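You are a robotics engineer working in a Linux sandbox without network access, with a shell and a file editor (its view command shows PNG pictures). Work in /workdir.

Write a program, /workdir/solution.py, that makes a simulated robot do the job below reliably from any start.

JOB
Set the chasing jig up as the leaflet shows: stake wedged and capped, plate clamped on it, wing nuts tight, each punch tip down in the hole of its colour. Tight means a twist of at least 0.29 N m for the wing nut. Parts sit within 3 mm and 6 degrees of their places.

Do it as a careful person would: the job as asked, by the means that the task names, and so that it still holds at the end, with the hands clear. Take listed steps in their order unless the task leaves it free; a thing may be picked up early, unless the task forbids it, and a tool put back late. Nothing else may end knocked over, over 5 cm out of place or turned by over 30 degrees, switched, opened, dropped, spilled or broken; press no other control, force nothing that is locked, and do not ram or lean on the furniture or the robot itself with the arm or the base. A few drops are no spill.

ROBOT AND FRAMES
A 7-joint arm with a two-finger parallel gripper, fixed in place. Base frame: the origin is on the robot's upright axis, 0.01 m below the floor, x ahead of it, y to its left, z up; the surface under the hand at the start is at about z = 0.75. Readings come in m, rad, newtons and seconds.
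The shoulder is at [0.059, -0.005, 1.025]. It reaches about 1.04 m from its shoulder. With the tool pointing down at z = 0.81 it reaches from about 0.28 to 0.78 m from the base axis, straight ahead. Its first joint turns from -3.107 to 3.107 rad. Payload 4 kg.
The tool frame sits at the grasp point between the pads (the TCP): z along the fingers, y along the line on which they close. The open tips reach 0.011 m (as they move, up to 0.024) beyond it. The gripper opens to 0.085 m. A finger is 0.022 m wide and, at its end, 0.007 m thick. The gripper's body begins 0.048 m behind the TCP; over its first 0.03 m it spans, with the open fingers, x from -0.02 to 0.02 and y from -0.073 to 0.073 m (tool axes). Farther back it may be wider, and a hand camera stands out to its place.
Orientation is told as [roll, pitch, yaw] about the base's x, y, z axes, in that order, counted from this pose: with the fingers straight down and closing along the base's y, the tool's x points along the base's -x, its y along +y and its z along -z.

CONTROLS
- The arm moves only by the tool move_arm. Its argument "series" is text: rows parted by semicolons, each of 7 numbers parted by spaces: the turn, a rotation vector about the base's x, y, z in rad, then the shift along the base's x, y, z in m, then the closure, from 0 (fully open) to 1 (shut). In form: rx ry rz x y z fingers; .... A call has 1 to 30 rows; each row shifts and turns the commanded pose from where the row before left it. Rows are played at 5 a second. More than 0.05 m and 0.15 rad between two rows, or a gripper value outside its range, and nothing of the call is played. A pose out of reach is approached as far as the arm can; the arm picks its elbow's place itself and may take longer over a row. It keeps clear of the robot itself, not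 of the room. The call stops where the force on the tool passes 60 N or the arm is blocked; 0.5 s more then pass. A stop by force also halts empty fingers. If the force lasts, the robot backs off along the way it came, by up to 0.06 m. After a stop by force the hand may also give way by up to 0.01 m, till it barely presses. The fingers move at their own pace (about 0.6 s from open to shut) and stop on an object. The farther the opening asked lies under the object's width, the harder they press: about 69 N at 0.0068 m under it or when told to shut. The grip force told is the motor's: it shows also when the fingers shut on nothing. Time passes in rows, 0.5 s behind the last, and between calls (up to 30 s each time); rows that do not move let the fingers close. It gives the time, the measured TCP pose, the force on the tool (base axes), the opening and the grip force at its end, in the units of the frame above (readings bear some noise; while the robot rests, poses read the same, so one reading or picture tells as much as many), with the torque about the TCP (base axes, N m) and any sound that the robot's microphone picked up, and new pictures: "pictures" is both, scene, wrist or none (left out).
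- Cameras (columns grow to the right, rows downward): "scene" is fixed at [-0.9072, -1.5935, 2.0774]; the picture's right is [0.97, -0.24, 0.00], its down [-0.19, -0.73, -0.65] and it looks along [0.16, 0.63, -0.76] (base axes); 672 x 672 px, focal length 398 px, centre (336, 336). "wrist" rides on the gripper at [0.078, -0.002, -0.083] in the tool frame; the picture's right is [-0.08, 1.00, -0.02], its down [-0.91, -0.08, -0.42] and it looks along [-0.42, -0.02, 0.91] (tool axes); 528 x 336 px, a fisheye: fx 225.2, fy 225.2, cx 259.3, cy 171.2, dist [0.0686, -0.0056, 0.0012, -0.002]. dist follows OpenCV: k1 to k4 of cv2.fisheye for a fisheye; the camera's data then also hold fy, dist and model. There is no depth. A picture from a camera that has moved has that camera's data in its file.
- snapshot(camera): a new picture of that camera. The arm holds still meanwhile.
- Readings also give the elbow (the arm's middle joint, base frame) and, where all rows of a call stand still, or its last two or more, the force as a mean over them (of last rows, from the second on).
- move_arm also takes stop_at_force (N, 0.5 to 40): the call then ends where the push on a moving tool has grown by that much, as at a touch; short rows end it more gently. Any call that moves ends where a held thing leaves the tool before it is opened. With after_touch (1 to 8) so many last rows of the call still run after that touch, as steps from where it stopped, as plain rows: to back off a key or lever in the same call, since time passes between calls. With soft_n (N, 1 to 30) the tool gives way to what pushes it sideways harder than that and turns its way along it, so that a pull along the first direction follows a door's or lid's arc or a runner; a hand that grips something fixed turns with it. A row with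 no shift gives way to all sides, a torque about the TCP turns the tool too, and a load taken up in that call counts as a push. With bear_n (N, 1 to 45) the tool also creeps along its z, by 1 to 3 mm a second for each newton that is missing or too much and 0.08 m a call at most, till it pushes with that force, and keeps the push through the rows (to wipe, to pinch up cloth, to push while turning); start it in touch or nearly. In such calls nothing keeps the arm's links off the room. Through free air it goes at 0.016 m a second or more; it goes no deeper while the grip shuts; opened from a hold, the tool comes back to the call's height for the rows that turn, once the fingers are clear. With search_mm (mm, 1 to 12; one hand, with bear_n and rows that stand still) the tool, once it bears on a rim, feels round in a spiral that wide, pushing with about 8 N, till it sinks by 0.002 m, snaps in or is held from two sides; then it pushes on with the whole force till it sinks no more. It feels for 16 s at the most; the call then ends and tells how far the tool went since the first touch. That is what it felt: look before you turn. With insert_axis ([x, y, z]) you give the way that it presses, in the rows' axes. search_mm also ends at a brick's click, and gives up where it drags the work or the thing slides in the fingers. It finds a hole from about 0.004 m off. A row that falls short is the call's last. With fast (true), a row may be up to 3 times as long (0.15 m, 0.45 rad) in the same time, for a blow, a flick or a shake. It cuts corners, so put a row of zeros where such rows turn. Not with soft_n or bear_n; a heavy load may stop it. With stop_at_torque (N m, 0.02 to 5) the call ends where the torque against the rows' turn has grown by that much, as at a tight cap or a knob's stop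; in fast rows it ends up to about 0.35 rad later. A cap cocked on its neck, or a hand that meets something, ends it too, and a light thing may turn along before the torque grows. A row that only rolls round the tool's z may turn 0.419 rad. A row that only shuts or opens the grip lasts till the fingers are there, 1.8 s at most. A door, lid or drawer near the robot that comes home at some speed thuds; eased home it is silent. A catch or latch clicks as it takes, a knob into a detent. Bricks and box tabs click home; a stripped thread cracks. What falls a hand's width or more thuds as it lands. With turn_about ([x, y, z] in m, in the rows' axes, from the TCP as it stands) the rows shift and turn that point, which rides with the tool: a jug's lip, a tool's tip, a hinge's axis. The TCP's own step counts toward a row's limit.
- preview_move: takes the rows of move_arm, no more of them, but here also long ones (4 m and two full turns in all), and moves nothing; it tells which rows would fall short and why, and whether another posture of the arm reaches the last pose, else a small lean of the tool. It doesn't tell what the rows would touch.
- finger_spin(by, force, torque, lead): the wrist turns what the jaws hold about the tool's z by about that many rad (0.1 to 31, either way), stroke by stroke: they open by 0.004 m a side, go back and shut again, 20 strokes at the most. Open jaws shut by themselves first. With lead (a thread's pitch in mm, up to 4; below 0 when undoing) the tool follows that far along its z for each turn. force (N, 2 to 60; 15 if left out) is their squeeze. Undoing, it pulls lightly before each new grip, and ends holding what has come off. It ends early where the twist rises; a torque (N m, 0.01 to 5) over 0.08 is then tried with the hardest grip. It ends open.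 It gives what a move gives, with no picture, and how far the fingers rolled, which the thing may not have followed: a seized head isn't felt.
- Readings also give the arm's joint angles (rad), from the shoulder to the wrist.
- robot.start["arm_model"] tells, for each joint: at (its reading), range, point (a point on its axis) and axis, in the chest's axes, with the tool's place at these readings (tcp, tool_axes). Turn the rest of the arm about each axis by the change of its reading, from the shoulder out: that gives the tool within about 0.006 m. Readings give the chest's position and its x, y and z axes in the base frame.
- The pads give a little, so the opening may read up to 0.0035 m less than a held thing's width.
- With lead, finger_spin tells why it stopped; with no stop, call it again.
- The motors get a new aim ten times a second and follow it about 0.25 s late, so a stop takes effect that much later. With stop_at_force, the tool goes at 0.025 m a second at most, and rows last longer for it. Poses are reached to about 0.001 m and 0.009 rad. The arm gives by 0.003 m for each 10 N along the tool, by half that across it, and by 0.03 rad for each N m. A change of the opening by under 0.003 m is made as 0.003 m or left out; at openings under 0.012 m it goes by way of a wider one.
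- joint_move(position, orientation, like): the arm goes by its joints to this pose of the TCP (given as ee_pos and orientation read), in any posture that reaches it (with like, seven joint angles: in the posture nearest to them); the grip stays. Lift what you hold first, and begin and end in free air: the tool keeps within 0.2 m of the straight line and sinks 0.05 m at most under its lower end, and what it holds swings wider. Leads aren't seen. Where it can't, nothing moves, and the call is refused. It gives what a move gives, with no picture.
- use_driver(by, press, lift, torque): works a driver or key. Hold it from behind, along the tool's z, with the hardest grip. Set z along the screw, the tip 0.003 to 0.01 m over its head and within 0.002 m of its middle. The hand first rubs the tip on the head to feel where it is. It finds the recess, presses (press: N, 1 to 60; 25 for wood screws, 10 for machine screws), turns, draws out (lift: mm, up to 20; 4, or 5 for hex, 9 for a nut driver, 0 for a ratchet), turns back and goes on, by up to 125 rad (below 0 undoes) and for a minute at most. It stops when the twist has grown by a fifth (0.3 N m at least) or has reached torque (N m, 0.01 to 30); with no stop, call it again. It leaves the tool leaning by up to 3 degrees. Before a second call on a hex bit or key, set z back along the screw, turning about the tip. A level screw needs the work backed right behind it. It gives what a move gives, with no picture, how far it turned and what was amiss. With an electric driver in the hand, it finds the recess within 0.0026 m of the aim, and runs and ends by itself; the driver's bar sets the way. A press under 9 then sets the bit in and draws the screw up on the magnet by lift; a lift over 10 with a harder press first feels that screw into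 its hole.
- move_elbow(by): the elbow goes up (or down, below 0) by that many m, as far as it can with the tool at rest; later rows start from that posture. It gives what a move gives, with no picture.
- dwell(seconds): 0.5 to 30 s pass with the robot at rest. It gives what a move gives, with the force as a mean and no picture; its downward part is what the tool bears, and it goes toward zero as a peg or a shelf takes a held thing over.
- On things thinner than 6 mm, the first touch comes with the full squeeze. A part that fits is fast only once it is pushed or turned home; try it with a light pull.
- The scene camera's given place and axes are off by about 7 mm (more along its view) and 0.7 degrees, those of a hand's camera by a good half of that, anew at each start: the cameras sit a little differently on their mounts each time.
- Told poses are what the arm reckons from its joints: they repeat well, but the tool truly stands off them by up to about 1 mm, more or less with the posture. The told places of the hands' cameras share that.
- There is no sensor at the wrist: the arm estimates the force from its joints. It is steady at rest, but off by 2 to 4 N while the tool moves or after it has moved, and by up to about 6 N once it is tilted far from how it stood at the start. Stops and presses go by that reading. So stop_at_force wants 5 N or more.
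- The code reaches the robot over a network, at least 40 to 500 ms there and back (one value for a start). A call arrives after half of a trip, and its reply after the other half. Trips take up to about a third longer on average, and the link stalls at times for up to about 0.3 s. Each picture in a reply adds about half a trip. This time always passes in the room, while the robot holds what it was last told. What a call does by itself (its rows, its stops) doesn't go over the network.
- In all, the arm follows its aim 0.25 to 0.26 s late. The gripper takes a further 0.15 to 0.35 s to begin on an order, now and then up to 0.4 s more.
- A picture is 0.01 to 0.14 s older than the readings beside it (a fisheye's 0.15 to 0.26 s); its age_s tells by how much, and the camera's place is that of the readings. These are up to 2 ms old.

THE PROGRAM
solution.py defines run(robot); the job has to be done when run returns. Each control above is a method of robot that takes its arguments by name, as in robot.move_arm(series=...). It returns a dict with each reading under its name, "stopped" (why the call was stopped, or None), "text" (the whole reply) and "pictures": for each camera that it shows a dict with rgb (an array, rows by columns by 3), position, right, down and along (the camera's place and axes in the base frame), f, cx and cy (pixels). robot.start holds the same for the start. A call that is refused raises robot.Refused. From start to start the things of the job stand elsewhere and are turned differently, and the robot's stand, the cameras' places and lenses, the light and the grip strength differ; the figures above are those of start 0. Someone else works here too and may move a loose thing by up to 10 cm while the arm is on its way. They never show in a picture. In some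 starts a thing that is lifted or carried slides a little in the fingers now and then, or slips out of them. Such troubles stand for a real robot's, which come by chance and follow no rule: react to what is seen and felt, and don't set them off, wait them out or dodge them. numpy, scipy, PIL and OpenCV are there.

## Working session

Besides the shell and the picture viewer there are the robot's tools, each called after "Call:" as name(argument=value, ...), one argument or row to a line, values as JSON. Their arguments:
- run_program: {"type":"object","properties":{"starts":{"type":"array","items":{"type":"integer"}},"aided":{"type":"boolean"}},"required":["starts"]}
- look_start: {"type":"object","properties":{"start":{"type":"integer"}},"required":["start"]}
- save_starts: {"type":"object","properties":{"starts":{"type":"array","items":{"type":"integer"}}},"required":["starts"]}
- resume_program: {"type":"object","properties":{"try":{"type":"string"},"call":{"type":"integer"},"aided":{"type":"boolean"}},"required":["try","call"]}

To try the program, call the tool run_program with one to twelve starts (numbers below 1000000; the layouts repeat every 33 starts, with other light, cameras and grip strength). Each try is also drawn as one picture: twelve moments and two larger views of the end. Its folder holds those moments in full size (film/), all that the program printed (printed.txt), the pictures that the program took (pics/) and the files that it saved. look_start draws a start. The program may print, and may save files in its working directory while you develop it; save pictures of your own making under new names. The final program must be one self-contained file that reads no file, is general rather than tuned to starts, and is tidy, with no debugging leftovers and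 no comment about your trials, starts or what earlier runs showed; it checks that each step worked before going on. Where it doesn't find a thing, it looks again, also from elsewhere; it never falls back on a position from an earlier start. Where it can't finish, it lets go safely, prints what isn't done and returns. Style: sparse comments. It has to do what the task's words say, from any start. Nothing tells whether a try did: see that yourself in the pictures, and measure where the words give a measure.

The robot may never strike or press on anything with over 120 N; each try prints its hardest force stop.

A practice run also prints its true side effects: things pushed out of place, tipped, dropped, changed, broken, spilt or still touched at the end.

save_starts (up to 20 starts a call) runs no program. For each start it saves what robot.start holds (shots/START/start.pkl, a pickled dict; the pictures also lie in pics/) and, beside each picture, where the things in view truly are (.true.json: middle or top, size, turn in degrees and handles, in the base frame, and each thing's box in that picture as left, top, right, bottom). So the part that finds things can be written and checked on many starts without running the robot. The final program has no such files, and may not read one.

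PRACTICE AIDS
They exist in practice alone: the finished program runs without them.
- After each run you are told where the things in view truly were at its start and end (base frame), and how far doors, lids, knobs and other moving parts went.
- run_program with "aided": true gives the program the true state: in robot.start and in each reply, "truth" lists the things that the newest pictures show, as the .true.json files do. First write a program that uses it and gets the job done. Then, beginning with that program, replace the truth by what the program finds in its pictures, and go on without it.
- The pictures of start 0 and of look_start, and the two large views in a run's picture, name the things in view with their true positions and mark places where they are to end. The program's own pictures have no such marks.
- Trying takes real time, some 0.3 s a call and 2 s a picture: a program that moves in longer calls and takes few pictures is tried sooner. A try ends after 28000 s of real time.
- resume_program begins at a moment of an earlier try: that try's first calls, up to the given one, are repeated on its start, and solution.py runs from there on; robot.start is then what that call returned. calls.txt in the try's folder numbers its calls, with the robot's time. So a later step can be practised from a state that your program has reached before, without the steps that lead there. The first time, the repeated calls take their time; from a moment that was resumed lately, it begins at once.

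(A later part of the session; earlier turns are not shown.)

```bash
cd /workdir && cat src/g_plan.py src/h_look.py
```

```text
# ---------------------------------------------------------------- grasps and clearance

ALL_ROUND = np.arange(0, 360, 15) * DEG
ANY, ACROSS, ALONG = [heading(angle) for angle in ALL_ROUND], (EY, -EY), (EX, -EX)
PLATE_SLOPE = 20 * DEG

# A grip: its cost, the point between the pads, the closing lines, the width there, how far the tips should
# reach past the point and how far below it they may, and whether it suits the thing's place in the jig.
Grip = collections.namedtuple("Grip", "cost point lines width depth room final")
GRIPS = {
    STAKE: [Grip(0, (0, 0, 62), ANY, 48.3, 8, 8, True)],
    WEDGE: [Grip(cost, (x, 0, 8.5), ACROSS, 11.6, 6, 6.5, x < -20)
            for cost, x in ((0.1, -50), (0, -38), (0.1, -28), (0, -6), (0.5, 20), (0.7, 40))]
    + [Grip(0, (x, 0, height / 2), (EZ, -EZ), height, 6, 6, False) for x, height in ((45, 11), (25, 12.6))],
    CAP: [Grip(0, (0, 0, 10), ANY, 56.5, 6, 7, True)],
    DOG: [Grip(0, (1, 0, 6), ACROSS, 21.2, 4, 4, True), Grip(0.4, (14, 0, 6), ACROSS, 21.2, 4, 4, True),
          Grip(0.6, (-11, 0, 6), ACROSS, 21.2, 4, 4, True), Grip(0.6, (-1.4, 0, 6), ALONG, 49.2, 4, 4, False)],
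    NUT: [Grip(0, (0, 0, 14), ACROSS, 38.7, 6, 7, True), Grip(0.1, (0, 0, 16), ACROSS, 38.7, 6, 14.5, False)],
    PUNCH: [Grip(0, (0, 0, 82), ANY, 11.5, 10, 25, True)],
}

# A grasp: its cost, the tool's pose, the thing's pose in the tool once it is held, its width and the opening.
Grasp = collections.namedtuple("Grasp", "cost tool hold width opening")


class Held:
    """A thing in the fingers: its pose in the tool frame, the opening on it, where it was taken and how it looked."""

    def __init__(self, thing, hold, width, taken_at):
        self.thing, self.hold, self.width, self.taken_at = thing, hold, width, taken_at
        self.first_hold, self.origin, self.shape = hold, thing.T, thing.kind.shape

    def tool_for(self, T):
        return T @ inv(self.hold)


def tip_reach(gap):
    return finger_outlines(gap)[0][0][0][1] * MM


def pad_spot(R, depth, limits):
    """Where on the pads (x, and how far in from the tips) a point sits best if they may sink only so far under it."""
    x, inset = np.meshgrid(np.arange(-9, 9.1, 0.5) * MM, np.linspace(1.5 * MM, depth, 12))
    merit = np.minimum(inset, 11 * MM - np.abs(x)) + 0.3 * inset - 0.1 * np.abs(x)
    for down, room in ((down @ R, room) for down, room in limits):
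        merit[11 * MM * abs(down[0]) - x * down[0] + inset * down[2] > room + 1e-5] = -1
    best = np.unravel_index(merit.argmax(), merit.shape)
    return (x[best], inset[best]) if merit[best] > 0 else None


def makeshift_grips(thing):
    """Grips across any level line on which the pads would meet the thing about face to face."""
    middle = thing.kind.middle / thing.kind.mm
    points = thing.kind.shape.points / thing.kind.mm - middle
    for angle, offset in itertools.product(ALL_ROUND[:12], (0, -7, 7)):
        x, y, _ = axes = rot(EZ * angle).T @ thing.T[:3, :3]
        u, v, w = axes @ points[abs(points @ x - offset) < 10].T
        near, far = v < v.min() + 0.5, v > v.max() - 0.5
        skew = max(u[near].min() - u[far].max(), u[far].min() - u[near].max(), 0) / np.ptp(v)
        if skew < 0.25 and np.ptp(v) < 60:
            point = middle + [offset, (v.min() + v.max()) / 2, min(w[near].mean(), w[far].mean())] @ axes
            yield Grip(1.5 + 5 * skew + abs(offset) / 14, point, (y, -y), np.ptp(v), 5, 99, False)


def side_grasps(thing, final):
    """Grasps with the closing line level, and for a mere move also ones that lean sideways."""
    kind, mm, floor = thing.kind, thing.kind.mm, thing.floor
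    pitches = np.arange(-70, 71, 10) * DEG
    if final and kind is not PUNCH:
        pitches = [] if thing.T[2, 2] < 0.999 else [0] if kind is NUT else pitches
    grips = [(grip, pitches) for grip in GRIPS[kind] if grip.final or not final]
    if not final:
        grips += [(grip, [0]) for grip in makeshift_grips(thing)]
    for grip, pitches in grips:
        lines = np.array(grip.lines) @ thing.T[:3, :3].T
        if grip.lines is ANY and abs(thing.T[2, 2]) < 0.9:
            lines = np.outer((1, -1), unit(np.cross(EZ, thing.T[:3, 2])))
        for line, pitch in itertools.product(lines, pitches):
            y, sink = unit(line * [1, 1, 0]), max(0.0, abs(line[2]) * grip.width * mm / 2 - 1.5 * MM)
            point, width = apply(thing.T, np.array(grip.point) * mm) - EZ * sink, grip.width * mm * (line @ y)
            clearance = np.clip(point[2] - floor - 3 * MM, 0.4 * MM, 1.6 * MM)
            R = rot(y * pitch) @ np.c_[np.cross(EZ, y), y, -EZ]
            limits = [(-EZ, point[2] - floor - clearance), (-thing.T[:3, 2], grip.room * mm)]
            spot = abs(line[2]) < 0.4 and pad_spot(R, grip.depth * mm, limits)
            if not spot:
                continue
            tool = pose(point - R @ [spot[0], 0, tip_reach(width) - spot[1]], R)
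            cost = grip.cost + 1.5 * abs(pitch) + max(0, 3.5 - spot[1] / MM) / 2 + 50 * sink
            hold = inv(tool) @ thing.T
            # The stake is heavy at full stretch, and the camera should see the wedge's tip.
            cost += 40 * overreach(tool) * (kind is STAKE) + 1.2 * (kind is WEDGE and hold[0, 0] < 0)
            for extra, slack in ((0, 0.016), (0.7, 0.008)):
                yield Grasp(cost + extra, tool, hold, width, width + slack)
            for roll in np.array([-16, -7, 7, 16] if kind in (WEDGE, DOG) and not final else []) * DEG:
                if (width + 0.011) * abs(roll) < spot[1] + MM:
                    leaning = shifted(turned(tool, R[:, 0] * roll, point), EZ * (width / 2 + 0.009) * abs(roll))
                    yield Grasp(cost + 1.5 + 4 * abs(roll), leaning, hold, width, width + 0.008)


def rim_grasps(plate):
    """Pinches of the plate's sloping wall, with one finger under it and just above the table."""
    for angle, side, roll in itertools.product(ALL_ROUND, (-1, 1), np.array([54, 48, 40, 32]) * DEG):
        tip = apply(plate.T, (EZ * 13.5 - heading(angle) * 67) * PLATE.mm)
        axes = [plate.T[:3, :3] @ hand(angle - side * np.pi / 2, 0, side * a) for a in (roll, np.pi / 2 - PLATE_SLOPE)]
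        tool, level = (pose(tip - R[:, 2] * tip_reach(0), R) for R in axes)
        opening = 2 * ((13.5 * PLATE.mm - 1.5 * MM) / np.sin(roll) - 7.5 * MM)
        yield Grasp(5 * abs(50 * DEG - roll), tool, inv(level) @ plate.T, 0.004, opening)


def head_grasps(stake):
    """For a stake that lies in a tight place: grasps that lean round its axis, and pinches of its head's faces."""
    axis, width = stake.T[:3, 2], 22.8 * STAKE.mm
    for grasp, roll in itertools.product(side_grasps(stake, False), np.array([-24, -12, 12, 24]) * DEG):
        if grasp.width > 45 * STAKE.mm:
            tool = shifted(turned(grasp.tool, axis * roll, stake.middle), EZ * 0.008 * abs(roll))
            yield grasp._replace(cost=grasp.cost + 4 * abs(roll), tool=tool, hold=inv(tool) @ stake.T)
    for y, pitch in itertools.product((axis, -axis), np.arange(-45, 46, 15) * DEG):
        z = rot(axis * pitch) @ unit(axis * axis[2] - EZ)
        tip = apply(stake.T, EZ * 61.8 * STAKE.mm) - z * 15.5 * STAKE.mm
        tool = pose(tip - z * tip_reach(width), np.c_[np.cross(y, z), y, z])
        yield Grasp(2 + abs(pitch), tool, inv(tool) @ stake.T, width, width + 0.016)


def grasps(thing, final):
    def clears_palm(grasp):
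        x, _, z = apply(grasp.hold, thing.kind.hull).T
        return not ((z < -0.042) & (abs(x) < 0.025) | (z < -0.06) & (abs(x) < 0.045)).any()

    yield from rim_grasps(thing) if thing.kind is PLATE else filter(clears_palm, side_grasps(thing, final))
    if thing.kind is STAKE and abs(thing.T[2, 2]) < 0.4 and not final:
        yield from head_grasps(thing)


@functools.lru_cache(None)
def finger_points(gap_mm):
    points = []
    for outline, half in finger_outlines(gap_mm * MM):
        for a, b in zip(np.array(outline), np.roll(outline, 1, axis=0)):
            points += [(x, side * y, z) for y, z in np.linspace(a, b, int(norm(b - a) / 9) + 1, endpoint=False)
                       for side in (-1, 1) for x in np.linspace(-half, half, int(half / 4) + 2)]
    return np.array(points) * MM


def body_points(eye):
    """Points on the gripper's body and its plug, the wrist, the camera and its bracket, in the tool frame."""
    rings = [lifted(circle(36 if z > -110 else 48, n=14), z) for z in range(-66, -340, -18)]
    rings += itertools.product([-54], (-16, 0, 16), (-83, -105, -127))
    x, y, z = eye / MM
    rings += [lifted(circle(radius, x - inward, y, 10), z + dz)
              for radius, inward, dz in ((8, 0, 8), (21, 0, 2), (24, -2, -12), (24, 0, -28), (24, 15, -45))]
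    return np.vstack(rings) * MM


class Terrain:
    """Heights that the hand has to stay above, widened by a small, a middling and a large margin."""

    def __init__(self, bench, things, body):
        heights = np.maximum(bench.clutter, bench.relief(things))
        self.bench, self.body, self.costs = bench, body, {}
        self.maps = [cv2.dilate(heights, disc(radius)) for radius in (1, 4, 11)]

    def depth(self, points, margin):
        return (self.bench.at(self.maps[margin], points) - points[:, 2]).max()

    def cost(self, T, gap):
        """How awkward and how tight a tool pose is; infinite where it can't be taken."""
        key = (T.round(4) + 0.0).tobytes(), gap
        if key not in self.costs:
            fingers, body = apply(T, finger_points(round(gap / MM))), apply(T, self.body)
            if self.depth(fingers, 0) > -0.001 or self.depth(body, 1) > -0.003:
                self.costs[key] = np.inf
            else:
                self.costs[key] = (strain(T) + 0.8 * (self.depth(fingers, 1) > 0)
                                   + 0.2 * (self.depth(fingers, 2) > 0) + 0.5 * (self.depth(body, 2) > -0.015))
        return self.costs[key]

    def sweep(self, stops, gap, *load):
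        """How deep the hand and its load reach into the heights, step by step along some postures."""
        points = np.vstack([finger_points(round(gap / MM)), self.body, *load])
        for a, b in zip(stops, stops[1:]):
            for q in np.linspace(a, b, int(norm((b - a) * [0.8, 0.7, 0.4, 0.5, 0.3, 0.3, 0.15]) / 0.02) + 2):
                yield self.depth(apply(tool_at(q), points), 1)

    def cheapest(self, options, limit=np.inf, toll=None):
        """Of options (cost, [(tool pose, gap, weight), ...], result), the total cost and the result of the best."""
        best = None
        for cost, stations, result in sorted(options, key=lambda option: option[0]):
            for T, gap, weight in stations:
                if cost < limit:
                    cost += weight * self.cost(T, gap)
            if toll and cost < limit:
                cost += toll(*result)
            if cost < limit:
                limit, best = cost, result
        return limit, best


# ---------------------------------------------------------------- getting about and looking

SURVEY = [(-0.1, 0.15), (0, 0.38), (0.22, 0.36), (0.2, 0.1), (0.2, -0.15), (0.24, -0.38), (0, -0.42), (-0.1, -0.2)]
CALIBRATION = [(50, 0), (90, 25), (130, 0), (180, -22), (230, 0), (270, 25), (310, 0)]
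TUCKED = (0.1, 0, 1.45, 0, 1.5)
# Slanting views: how many, the height to aim at, the thing's long axis, and how much it matters to look across that.
SLANTS = {STAKE: (2, 18, EZ, 0), WEDGE: (1, 9, EX, 2), CAP: (0, 8, EX, 0), PLATE: (0, 18, EX, 0),
          DOG: (0, 5, EX, 0), NUT: (1, 10, EY, 2), PUNCH: (0, 77, EZ, 0)}


def lookalikes(thing):
    """The poses that look much like a thing's own from above."""
    kind, axis = thing.kind, SLANTS[thing.kind][2]
    line = thing.T[:3, :3] @ axis
    if abs(line[2]) > 0.9:
        plumb = rot(np.cross(line, EZ) * np.sign(line[2])) @ thing.T[:3, :3]
        return [resting(kind, rot(EZ * turn) @ plumb, thing.spot) for turn in ALL_ROUND]
    return [flat(thing.spot, bearing(line) - bearing(rest[:3, :3] @ axis) + turn) @ rest
            for rest, _ in kind.rests for turn in ((0, np.pi) if kind is WEDGE else (0,))]


class Scout:
    """Moves the hand over the bench and keeps the knowledge of it up to date."""

    def __init__(self, robot):
        self.arm, self.bench, self.held, self.shunned, self.leniency = Arm(robot), None, None, [], 0.0
        self.camera = inv(self.arm.tool) @ self.arm.view().camera()

    def eye_pose(self, R, point, distance):
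        """The tool pose with these axes from which the camera sees a point clear of the fingers, and the ray."""
        ray = R @ self.camera[:3, :3] @ rot(EX * 12 * DEG)[:, 2]
        return pose(point - distance * ray - R @ self.camera[:3, 3], R), ray

    def look_from_high(self, R, point, distance):
        T = self.eye_pose(R, point, distance)[0]
        if np.isfinite(strain(T)):
            self.arm.swing(posture(T), T)
        return self.arm.look()

    def find_jig(self):
        """Finds the jig, and from views all round it the size of things and the camera's true place."""
        arm, view = self.arm, self.arm.view()
        JIG.resize(1)
        top = (norm(chroma(view.rgb) - view.table_colour()) < 0.1) & (view.clear > 0)
        spots = view.on_level(np.argwhere(top)[:, ::-1], 0.745)
        ahead = bearing(np.unique(np.round(spots[norm(spots[:, :2]) < 0.85] / 0.03), axis=0).sum(axis=0))
        for swing, yaw in itertools.product((0, 0.35, -0.35, 0.7, -0.7), (180, 130)):
            toward = ahead + swing
            view = self.look_from_high(hand(toward + yaw * DEG, -10 * DEG), heading(toward) * 0.48 + EZ * 0.78, 0.36)
            fits = [Fit(JIG.shape, [view], sized_pose, guess, [0.02, 0.02, 0.003, 0.1, 0.1], (8, 6, 4, 3))
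                    for guess in jig_guesses(view, 0.745)]
            fit = max(fits, key=lambda fit: fit.quality, default=None)
            if fit and fit.quality > 0.65:
                break
        else:
            raise Trouble("the jig was not found")
        centre = apply(sized_pose(fit.x), [0, -0.03, 0.08])
        self.views = [view] + [self.look_from_high(hand(bearing(centre) + yaw * DEG, pitch * DEG), centre,
                                                   0.28 if pitch else 0.24) for yaw, pitch in CALIBRATION]
        fit = Fit(JIG.shape, self.views, sized_pose, np.r_[fit.x, np.zeros(6)],
                  [0.01, 0.01, 0.02, 0.05, 0.05] + [0.004] * 3 + [0.007] * 3, (10, 8, 6, 4, 3, 2, 2), calibrate=True)
        if fit.quality < 0.7:
            raise Trouble("the views of the jig do not agree")
        arm.optics.mount = fit.x[5:]
        arm.optics.green = np.median([view.table_colour() for view in self.views], axis=0)
        self.camera = inv(view.tool) @ view.camera()
        for kind in KINDS:
            kind.resize(fit.x[4])
        self.bench = Bench(flat(fit.x[:3], fit.x[3]), self.views)

    def terrain(self, thing=None):
        return Terrain(self.bench, self.bench.others(thing), body_points(self.camera[:3, 3]))

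    def dislike(self, T):
        """A cost for poses like those where something went wrong."""
        return sum(1.5 for bad in self.shunned if norm((T - bad)[:3, 3]) < 0.08 and np.trace(T[:3, :3].T @ bad[:3, :3]) > 2.8)

    def route(self, T, later, terrain):
        """The lowest way across for the hand and its load: a pose above the present one, postures, and a pose above T."""
        def too_near(stops):
            return (depth > -0.02 for depth in terrain.sweep(stops, arm.gap, *load))

        arm, load = self.arm, [apply(self.held.hold, self.held.thing.kind.hull)] if self.held else []
        heights = np.arange(min(arm.aim[2, 3], T[2, 3], self.bench.z + 0.36), self.bench.z + 0.45, 0.02)
        for inward, height in itertools.product((0, 0.4, 1), heights):
            A, B = above(arm.aim, height), above(T, height)
            a, b = posture_like(A, arm.joints), posture(B, T, *later)
            tucked = [q + inward * (np.r_[q[0], TUCKED, q[6]] - q) for q in (a, b)]
            stops = [a, *(tucked if inward else level_way(a, b) if self.held else ()), b]
            if not any(too_near(stops)):
                break
        # A hand that already stands too near something may leave by the highest way.
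        return A, None if any(itertools.dropwhile(bool, too_near(stops))) else stops[1:], B

    def travel(self, T, *later):
        """Up, across and down to T, in a posture that suits the later poses too."""
        arm = self.arm
        A, stops, B = self.route(T, later, self.terrain(self.held and self.held.thing))
        across = stops and arm.line(A) and all(map(arm.swing, stops[:-1])) and arm.swing(stops[-1], B)
        if not (across and (B is T or arm.line(T, 0.022))):
            log('no way', bool(stops), arm.reply['stopped'])  #D
            self.shunned.append(T)
            raise Trouble("the way was not free")

    def look_at(self, point, distances, ray_cost, thing=None):
        """Takes a picture of a point from the handiest place."""
        terrain, sight, options = self.terrain(), self.terrain(thing), []
        for yaw, pitch, (rank, distance) in itertools.product(ALL_ROUND, np.arange(-50, 51, 10) * DEG, enumerate(distances)):
            T, ray = self.eye_pose(hand(yaw, pitch), point, distance)
            line = point - np.outer(np.arange(0.02, 0.16, 0.008), ray)
            blocked = 3 * (sight.depth(line, 0) > 0) + (sight.depth(line, 1) > 0) + 0.4 * (sight.depth(line, 2) > 0)
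            turn = abs(wrist_turn(T) - self.arm.joints[6])
            cost = ray_cost(ray) + 0.5 * rank + 0.15 * turn + self.dislike(T) + (blocked if thing else 0)
            options.append((cost, [(shifted(T, -0.015 * EZ), self.arm.gap, 0.5), (T, self.arm.gap, 1)], T))
        _, T = terrain.cheapest(options)
        if T is None:
            raise Trouble("there is no place to look from")
        self.travel(T)
        return self.arm.look()

    def look_down(self, point, distances=(0.2, 0.25, 0.3), thing=None):
        return self.look_at(point, distances, lambda ray: 8 * (1 + ray[2]), thing)

    def look_aslant(self, thing, earlier=()):
        def cost(ray):
            seen_before = any(unit(ray[:2]) @ unit((thing.middle - view.eye)[:2]) > 0.85 for view in earlier)
            return 8 * (ray[2] + 0.6) ** 2 + 4 * seen_before + across * (ray @ thing.T[:3, :3] @ axis) ** 2

        _, height, axis, across = SLANTS[thing.kind]
        return self.look_at(apply(thing.T, EZ * height * thing.kind.mm), (0.17, 0.21, 0.26), cost, thing)

    def look_round(self, thing, views, count):
        """Makes some views of a thing up to a number with slanting ones."""
        while len(views) < count:
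            views.append(self.look_aslant(thing, views[1:]))
        return views

    def survey(self):
        """Looks over the whole table and lists the loose things."""
        bench, views = self.bench, []
        self.arm.jaws(OPEN)
        for x, y in SURVEY:
            with contextlib.suppress(Trouble):
                views.append(self.look_down(apply(bench.jig, [x, y, 0]), (0.33, 0.29, 0.4, 0.46)))
                bench.chart(self.views + views)
        self.shunned += [view.tool for view in views]
        self.views = views
        bench.take_stock(views, 0.52 - self.leniency)
        for thing in bench.loose:
            if thing.kind is PUNCH and not band_colour(thing, views, unhidden(bench.others(thing))).any():
                with contextlib.suppress(Trouble):
                    views = views + [self.look_aslant(thing)]
                    bench.match_punches(views)
                    log('band look', thing.hole)  #D
        log('stock', [(t.kind.name, t.hole if t.kind is PUNCH else round(t.score, 2)) for t in bench.loose])  #D

    def look_close(self, thing):
        """Finds a thing from close above its place, after a trouble also from the sides if it may lean; gives the views."""
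        bench, least = self.bench, 0.72 - 1.5 * self.leniency
        for _ in range(3):
            views = [self.look_down(thing.middle, (0.24, 0.28) if thing.kind is PLATE else (0.18, 0.22, 0.27), thing)]
            found = bench.sightings(thing, views, thing.middle, 0.04, least)
            if self.leniency and bench.may_lean((found or [thing])[0], bench.others(thing)):
                found = bench.sightings(thing, self.look_round(thing, views, 3), thing.middle, 0.04, least) or found
            if not found:
                raise Gone(thing)
            off, thing.T = norm(found[0].middle - thing.middle), found[0].T
            if off < 0.015:
                break
        bench.chart(views[:1], afresh=False)
        return views

    def inspect(self, thing):
        """Finds a loose thing's exact pose; what the view from above leaves open, slanting ones tell."""
        kind, keep = thing.kind, unhidden(self.bench.others(thing))
        if kind is PUNCH and upright(thing.T):
            return self.inspect_punch(thing, keep)
        on_end = kind is WEDGE and thing.T[2, 0] > 0.97
        views = self.look_round(thing, [], 3) if on_end else self.look_close(thing)
        if SLANTS[kind][0]:
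            self.look_round(thing, views, 1 + SLANTS[kind][0])
            log('  alike', [(describe(t), round(s, 2)) for s, t in sorted((refined(kind, [T], views, keep) for T in lookalikes(thing)), key=lambda p: -p[0])[:3]] if kind is not STAKE else '')  #D
            thing.T = refined(kind, [thing.T] + lookalikes(thing), views, keep)[1].T
            log('  slant', describe(thing), terr(thing))  #D

    def inspect_punch(self, punch, keep):
        view = self.look_aslant(punch)
        score, seen = refined(PUNCH, [punch.T], [view], keep)
        log('punch', round(score, 2), self.bench.likeness(punch, [view]).round(2), terr(seen))  #D
        punch.T = seen.T
        if score < 0.55 or self.bench.likeness(punch, [view])[punch.hole] < ALIKE:
            self.survey()
            raise Trouble("the punch is not where it was")

    def find_again(self, thing):
        """Looks for a thing round the place where it last was, and then over the whole table."""
        last, centre, views, tried = thing.T, np.r_[thing.middle[:2], self.bench.z], [], []
        self.arm.jaws(OPEN)
        for x, y in [(0, 0), *circle(0.045, n=3)]:
            with contextlib.suppress(Trouble):
                views.append(self.look_down(centre + [x, y, 0], (0.27, 0.32, 0.38)))
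            for seen in self.bench.sightings(thing, views, centre, 0.16, 0.62 - self.leniency)[:4]:
                if all(norm(seen.middle - spot) > 0.02 for spot in tried):
                    thing.T = seen.T
                    tried.append(seen.middle)
                    with contextlib.suppress(Trouble):
                        return self.look_close(thing)
                    thing.T = last
        self.survey()
```

```bash
cd /workdir && cat src/i_handle.py
```

```text
# ---------------------------------------------------------------- taking and putting

# Tilts from which a thing that is let go on the table settles on its foot, with their costs.
TILTS = {NUT: [(15 * DEG, 0.8), (24 * DEG, 2)], DOG: [(45 * DEG, 1)]}
SLID = 0.28


def lean(T):
    return np.arccos(np.clip(-T[2, 2], -1, 1))


def way_in(T, height):
    """The poses by which the hand comes down to T; fingers that lie one above the other end along themselves."""
    back = shifted(T, -T[:3, 2] * (0.025 if abs(T[2, 1]) > 0.1 else 0))
    return [raised(back, back[2, 3] + height), back, T]


def spun(T, turns):
    return [T @ flat(ORIGIN, turn) for turn in turns]


class Handler(Scout):
    """Takes loose things, and puts them down or into their places."""

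    def room_round(self, thing, level):
        """For each cell, how far it is from the table's edge and from anything else that stands above a level."""
        bench = self.bench
        free = np.maximum(bench.clutter, bench.relief(bench.others(thing))) <= level + 2 * MM
        return ndimage.distance_transform_edt(free & (bench.table > 0)) * CELL

    def free_places(self, thing):
        """Costs, turns and spots of a few clear places on the table, in easy reach and not far from a thing."""
        bench, kind, room = self.bench, thing.kind, self.room_round(thing, self.bench.z)
        spare = room - kind.radius * (0.4 if kind is WEDGE else 1)
        cost = (120 * np.maximum(0.13 - spare, 0) ** 2 + 2 * norm(bench.grid - thing.middle) + 99 * (spare < 0.015)
                + 16 * np.maximum(abs(norm(bench.grid[..., :2]) - 0.56) - 0.08, 0))
        for (i, j), yaw in itertools.product(peaks(-cost, 41, -50)[:5], ALL_ROUND[::2]):
            if bench.at(room, apply(resting(kind, rot(EZ * yaw), bench.grid[i, j]), kind.hull)).min() > 0.014:
                yield cost[i, j], rot(EZ * yaw), bench.grid[i, j]

    def best_move(self, terrain, grasps, targets, way, limit, toll=None):
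        """The cost, and the grasp and target, of the easiest move; `targets(grasp)` gives costs and poses."""
        def taking(grasp):
            stations = [(T, grasp.opening, weight) for T, weight in zip(way_in(grasp.tool, 0.05)[::-1], (1, 0.1, 0.3))]
            return terrain.cheapest([(grasp.cost + self.dislike(grasp.tool), stations, None)], limit + 1)[0]

        def putting(grasp, cost, target):
            T = target @ inv(grasp.hold)
            cost += lean(T) + 8 * max(0, lean(T) - 55 * DEG) + self.dislike(T) + 0.25 * abs(wrist_turn(T) - wrist_turn(grasp.tool))
            return cost, [(T, grasp.width + 0.01, 1), (shifted(T, -0.06 * way), grasp.width, 0.3)], (grasp, target)

        best = None
        for grasp in sorted(grasps, key=lambda grasp: grasp.cost):
            cost = taking(grasp) if grasp.cost < limit else limit
            if cost < limit:
                limit, move = terrain.cheapest([putting(grasp, cost + extra, T) for extra, T in targets(grasp)], limit, toll)
                best = move or best
        return limit, best

    def plan(self, thing, goals, way):
        """A grasp and where to take the thing: to one of its goals, or first to where it can be taken better."""
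        def to_goal(T, limit=np.inf):
            return self.best_move(terrain, grasps(Thing(kind, T), True), lambda _: [(0, goal) for goal in goals], way, limit)

        def righted(grasp):
            axis = unit(np.cross(grasp.hold[2, :3], -EZ))
            return [(cost + extra + then, resting(kind, R @ rot(axis * tilt), spot))
                    for tilt, extra in [(0, 0)] + TILTS.get(kind, []) for (cost, R, spot), then in zip(places, onward)]

        def crosswise(axes, top, drop=0.0):
            """Poses in which the end that is to come up next points across the line of reach."""
            return [(cost + 3 * abs(heading(bearing(spot)) @ R @ axes @ top), resting(kind, R @ axes, spot + EZ * drop))
                    for cost, R, spot in places]

        def stood(_):
            return crosswise(rot(-EY * np.pi / 2), EZ) if kind is WEDGE else []

        def laid(grasp):
            axis = unit(thing.T[:3, 2] - grasp.tool[:3, :3] @ [0.001, 0, 0.01])
            level = rot(unit(np.cross(axis, EZ)) * max(0, -np.arcsin(axis[2]))) @ thing.T[:3, :3]
            return crosswise(level, EX if kind is WEDGE else EZ, 0.009 * (kind is NUT and axis[2] < -0.9))

        def climb(grasp, target):
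            a, b = posture(grasp.tool), posture(target @ inv(grasp.hold))
            return 12 * np.clip(max(terrain.sweep([a, *level_way(a, b), b], grasp.width)), 0, EASEL)

        terrain, kind = self.terrain(thing), thing.kind
        cost, move = to_goal(thing.T)
        log('plan', kind.name, round(cost, 2))  #D
        if cost < 5 + 4 * thing.moves:
            return *move, True
        places, final = list(self.free_places(thing)), True
        onward = [to_goal(resting(kind, R, spot), 10)[0] for _, R, spot in places if kind is not PUNCH]
        detours = [(righted, 0.5)] + [(halfway, 6 + 4 * thing.moves) for halfway in (stood, laid) if not upright(thing.T)]
        for targets, price in detours:
            total, detour = self.best_move(terrain, grasps(thing, False), targets, -EZ, cost - price, climb)
            if detour:
                cost, move, final = total, detour, False
                log('  detour', targets.__name__, round(cost, 2))  #D
        return move and (*move, final)

    def drag(self, thing):
        """Draws a low thing out of a tight place under the tips of the shut fingers; a punch goes lengthwise."""
        arm, terrain, room = self.arm, self.terrain(thing), self.room_round(thing, thing.floor)
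        top, leans, options = thing.middle + EZ * (thing.middle[2] - thing.floor), np.array([0, -12, 12, -27, 27]) * DEG, []
        starts = [(pose(top - R @ [aside, 0, tip_reach(0)], R), aside) for aside in (0, -0.007, 0.007)
                  for R in itertools.starmap(hand, itertools.product(ALL_ROUND, leans, leans[:3]))]
        starts = [(T, 3 * lean(T) + 150 * abs(aside) + self.dislike(T)) for T, aside in starts if terrain.cost(T, 0) < np.inf]
        for way, length in itertools.product(ANY, (0.06, 0.11, 0.16)):
            widths = self.bench.at(room, np.linspace(top, top + way * length, 16))
            rolls = thing.kind is PUNCH and abs(way @ thing.T[:3, 2]) < 0.96
            if widths.min() > min(widths[0] - CELL, thing.kind.radius) and not rolls:
                cost = 40 * max(0, 0.1 - widths[-1]) + 10 * abs(norm((top + way * length)[:2]) - 0.56) + 8 * length
                options += [(cost + extra, [(shifted(T, way * length * t), 0, 0.5) for t in (0, 1, 0.5)], (T, way * length))
                            for T, extra in starts]
        _, move = terrain.cheapest(options)
        if not move or top[2] - thing.floor > 0.055:
            raise Trouble(f"the {thing.kind.name} can't be taken where it lies")
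        T, shift = move
        arm.jaws(0)
        self.travel(shifted(T, EZ * 0.02), T)
        self.shunned.append(T)
        left = arm.press(T, -EZ, 5, 0.008)
        if left < 0.008:
            arm.play([arm.aim] * 8 + between(arm.aim, shifted(arm.aim, shift), 0.004), bear_n=9, insert_axis=[0, 0, -1])
        log('dragged', thing.kind.name, round(left / MM, 1), (shift / MM).round(), 'lean', round(lean(T) / DEG), arm.force)  #D
        arm.move(EZ * 0.03)
        self.find_again(thing)

    def take(self, thing, grasp):
        arm, kind, keep = self.arm, thing.kind, unhidden(self.bench.others(thing))
        arm.jaws(min(arm.gap, grasp.opening))
        self.travel(way_in(grasp.tool, 0.04)[0], grasp.tool)
        arm.jaws(grasp.opening)
        score, seen = refined(kind, [thing.T], [arm.look()], keep)
        log('hover', kind.name, round(score, 2), ((seen.middle - thing.middle) / MM).round(1), terr(seen))  #D
        if score < 0.4 or norm(seen.middle - thing.middle) > 0.005:
            self.shunned.append(grasp.tool)
            raise Trouble("the punch has moved") if kind is PUNCH else Gone(thing)
        shift = (seen.middle - thing.middle) * [0.6, 0.6, 0]
        thing.T, path = shifted(thing.T, shift), way_in(shifted(grasp.tool, shift), 0.04)
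        if not (arm.play(path[1:], stop_at_force=9) and self.pinch(thing, grasp._replace(tool=path[-1]))):
            self.shunned.append(grasp.tool)
            arm.play(way_in(arm.aim, 0.04)[1::-1])
            raise Trouble(f"the {kind.name} was not gripped")
        if kind not in (PLATE, PUNCH):
            held, view = self.held, arm.look()
            hold = self.held.hold  #D
            held.hold = held.first_hold = self.seen_hold(view, held.hold, (0.7, 0.4, 0.05, 0.1, 0.1, 1.5), (4, 3, 2))[1]
            held.shape = imprint(kind.shape, view.tool @ held.hold, view, keep)
            self.held.ref = (_calls[0], hold)  #D
            log('ref', ((self.held.hold - hold)[:3, 3] / MM).round(1), terr(Thing(kind, arm.tool @ self.held.hold)))  #D
        arm.move(EZ * (0.055 if kind is PUNCH else 0.015), 0.008)
        if overreach(arm.aim) and (arm.aim - arm.tool)[2, 3] > 0.004:
            # At full stretch the shoulder lifts a load only once it is drawn in.
            arm.move(EZ * 0.01 - heading(bearing(thing.middle)) * 0.07, 0.005, stop_at_force=12)
        self.check_grip()

    def pinch(self, thing, grasp):
        """Shuts the fingers on a thing, feeling for the table first where they must reach right down to it."""
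        arm = self.arm
        arm.settle(grasp.tool)
        lowest = apply(grasp.tool, finger_points(round(grasp.width / MM)))[:, 2].min()
        if thing.kind is NUT and lowest < thing.floor + 1.5 * MM:
            arm.jaws(grasp.width + 0.008)
            arm.move(-EZ * 0.006, 0.001, stop_at_force=5)
            log('touch', round((arm.tool - grasp.tool)[2, 3] / MM, 1), arm.force)  #D
        hold = inv(arm.tool) @ grasp.tool @ grasp.hold
        arm.jaws(grasp.width - (0.005 if thing.kind is CAP else 0.012))
        log('gripped', thing.kind.name, round((arm.gap - grasp.width) / MM, 1), arm.reply['grip_force'], 'lean', round(lean(arm.tool) / DEG))  #D
        if -0.0036 < arm.gap - grasp.width < (0.008 if thing.kind is PLATE else 0.0038):
            self.held = Held(thing, hold, min(arm.gap, grasp.width), arm.tool)
        else:
            arm.jaws(max(grasp.opening, arm.gap + 0.008))
        return self.held

    def check_grip(self):
        arm, held = self.arm, self.held
        if "left the tool" in (arm.reply["stopped"] or "") or arm.gap < max(held.width - 0.004, 0.0005):
            raise Trouble(f"the {held.thing.kind.name} slipped")

    def seen_hold(self, view, guess, spread, reaches):
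        """Merit and result of fitting the held thing; the spread is in mm and degrees across, along the grip and up."""
        def place(x):
            return shifted(turned(view.tool @ guess, axes @ x[3:], pads), axes @ x[:3])

        pads = apply(view.tool, EZ * (tip_reach(view.gap) - 0.005))
        axes = rot(EZ * (bearing(view.tool[:3, 1]) - np.pi / 2))
        shape, keep = self.held.shape, unhidden(self.bench.others(self.held.thing))
        fit = Fit(shape, [view], place, np.zeros(6), np.multiply(spread, [MM] * 3 + [DEG] * 3), reaches, keep)
        return fit.quality + agreement(shape, fit.T, [view], keep)[0], inv(view.tool) @ fit.T

    def reseat(self, view, proof=SLID):
        """Sees where the held thing has slid to, if that fits the view better than its first hold by so much."""
        self.check_grip()
        held, kind = self.held, self.held.thing.kind
        held.hold = held.first_hold
        keep_case(self, view)  #D
        still = self.seen_hold(view, held.hold, (0.5,) * 6, (3, 2))[0]
        sags, tilts = range(0, 19 if kind in (STAKE, PUNCH) else 10, 3), (0, -7, 7) if kind is PUNCH else (0,)
        sagged = [shifted(turned(held.hold, EY * tilt * DEG, EZ * 0.015), -view.tool[2, :3] * sag * MM)
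                  for sag in sags for tilt in tilts]
        merit, hold = max((self.seen_hold(view, guess, (1, 0.3, 3, 0.3, 4, 0.3), (8, 6, 4, 3, 2)) for guess in sagged),
                          key=lambda pair: pair[0])
        log('reseat', held.thing.kind.name, round(still, 2), round(merit, 2), (view.tool[:3, :3] @ apply(hold - held.hold, held.thing.kind.middle) / MM).round(1), (rotvec(hold @ inv(held.hold)) / DEG).round(1), terr(Thing(held.thing.kind, view.tool @ held.hold)), 'gap', round((view.gap - held.width) / MM, 1))  #D
        if merit > still + proof:
            held.hold = hold
            log('   SLID', terr(Thing(held.thing.kind, view.tool @ held.hold)))  #D
        held.thing.T = view.tool @ held.hold
        draw(view, [held.thing])  #D

    def carry(self, *targets):
        """Takes the held thing to the first of some poses."""
        self.travel(*map(self.held.tool_for, targets))

    def put_back(self):
        """Returns whatever is still in the fingers to where it was taken."""
        arm, held = self.arm, self.held
        arm.play([arm.aim] * 3)
        if arm.gap < OPEN * (1 - arm.closure) + (0.0015 if arm.closure < 1 else 0.0005):
            held.thing.T, self.held = arm.tool @ held.hold, None
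            log('DROPPED', held.thing.kind.name, 'at', held.thing.middle - self.bench.z * EZ, 'from', held.origin[:2, 3])  #D
            raise Gone(held.thing)
        if held.thing.kind is PUNCH and upright(held.origin):
            self.insert(held.origin, -EZ, 45 * PUNCH.mm)
        else:
            self.travel(shifted(held.taken_at, EZ * 0.04), held.taken_at)
            arm.press(held.taken_at, -EZ, 6, 0)
        self.let_go()
        held.thing.T = held.origin

    def let_go(self):
        arm, thing = self.arm, self.held.thing
        thing.T, self.held = arm.tool @ self.held.hold, None
        arm.jaws(arm.gap + 0.011)
        hover, back, _ = way_in(arm.aim, 0.04)
        arm.line(back, 0.005)
        arm.line(hover, 0.015)

    def set_down(self, target):
        self.carry(shifted(target, EZ * 0.02), target)
        self.reseat(self.arm.look())
        self.arm.press(self.held.tool_for(target), -EZ, 6, 0.003)
        self.held.thing.moves += 1
        log('set down', round((self.arm.tool - self.held.tool_for(target))[2, 3] / MM, 1))  #D
        self.let_go()

    def jig_shift(self, view, point):
        """By how much the jig near a point seems shifted from where the arm now stands."""
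        hidden = unhidden(self.bench.others(self.bench.placed[0]))
        fit = Fit(JIG.shape, [view], lambda x: shifted(self.bench.jig, x), np.zeros(3), np.array([0.5, 0.5, 0.1]) * MM, (4, 3, 2),
                  lambda points, eye: (norm(points - point) < 0.1) & hidden(points, eye))
        log('jig shift', (fit.x / MM).round(1), round(fit.quality, 2))  #D
        return fit.x

    def insert(self, goal, way, depth):
        """Feeds the held thing along a way to its goal; it enters its seat a depth before that."""
        arm, held = self.arm, self.held
        # A thing that has sagged in the fingers comes home early.
        slack = 0.003 if held.thing.kind is WEDGE else 0.45 * depth
        self.carry(shifted(goal, -way * (depth + max(slack, 0.015))), goal)
        for proof in (SLID, 0, np.inf):
            view = arm.look()
            self.reseat(view, proof)
            home = held.tool_for(shifted(goal, self.jig_shift(view, goal[:3, 3] - way * depth)))
            arm.line(shifted(home, -way * (depth + 0.004)), 0.01)
            arm.settle(shifted(home, -way * (depth + 0.003)))
            left = arm.press(home, way, 8, 0.002)
            log('pressed', round(left / MM, 1), ((arm.tool - home)[:3, 3] / MM).round(1), arm.force)  #D
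            self.check_grip()
            if left > min(slack, 0.003):
                arm.play([arm.aim] * 2, bear_n=10, search_mm=3, insert_axis=way.tolist())
                left = arm.press(home, way, 10, 0.002)
                log('searched', round(left / MM, 1), ((arm.tool - home)[:3, 3] / MM).round(1), arm.force)  #D
                self.check_grip()
            if left < slack:
                return
            arm.move(-way * (depth - left + 0.01), 0.004)
        raise Trouble(f"the {held.thing.kind.name} did not go in")
```

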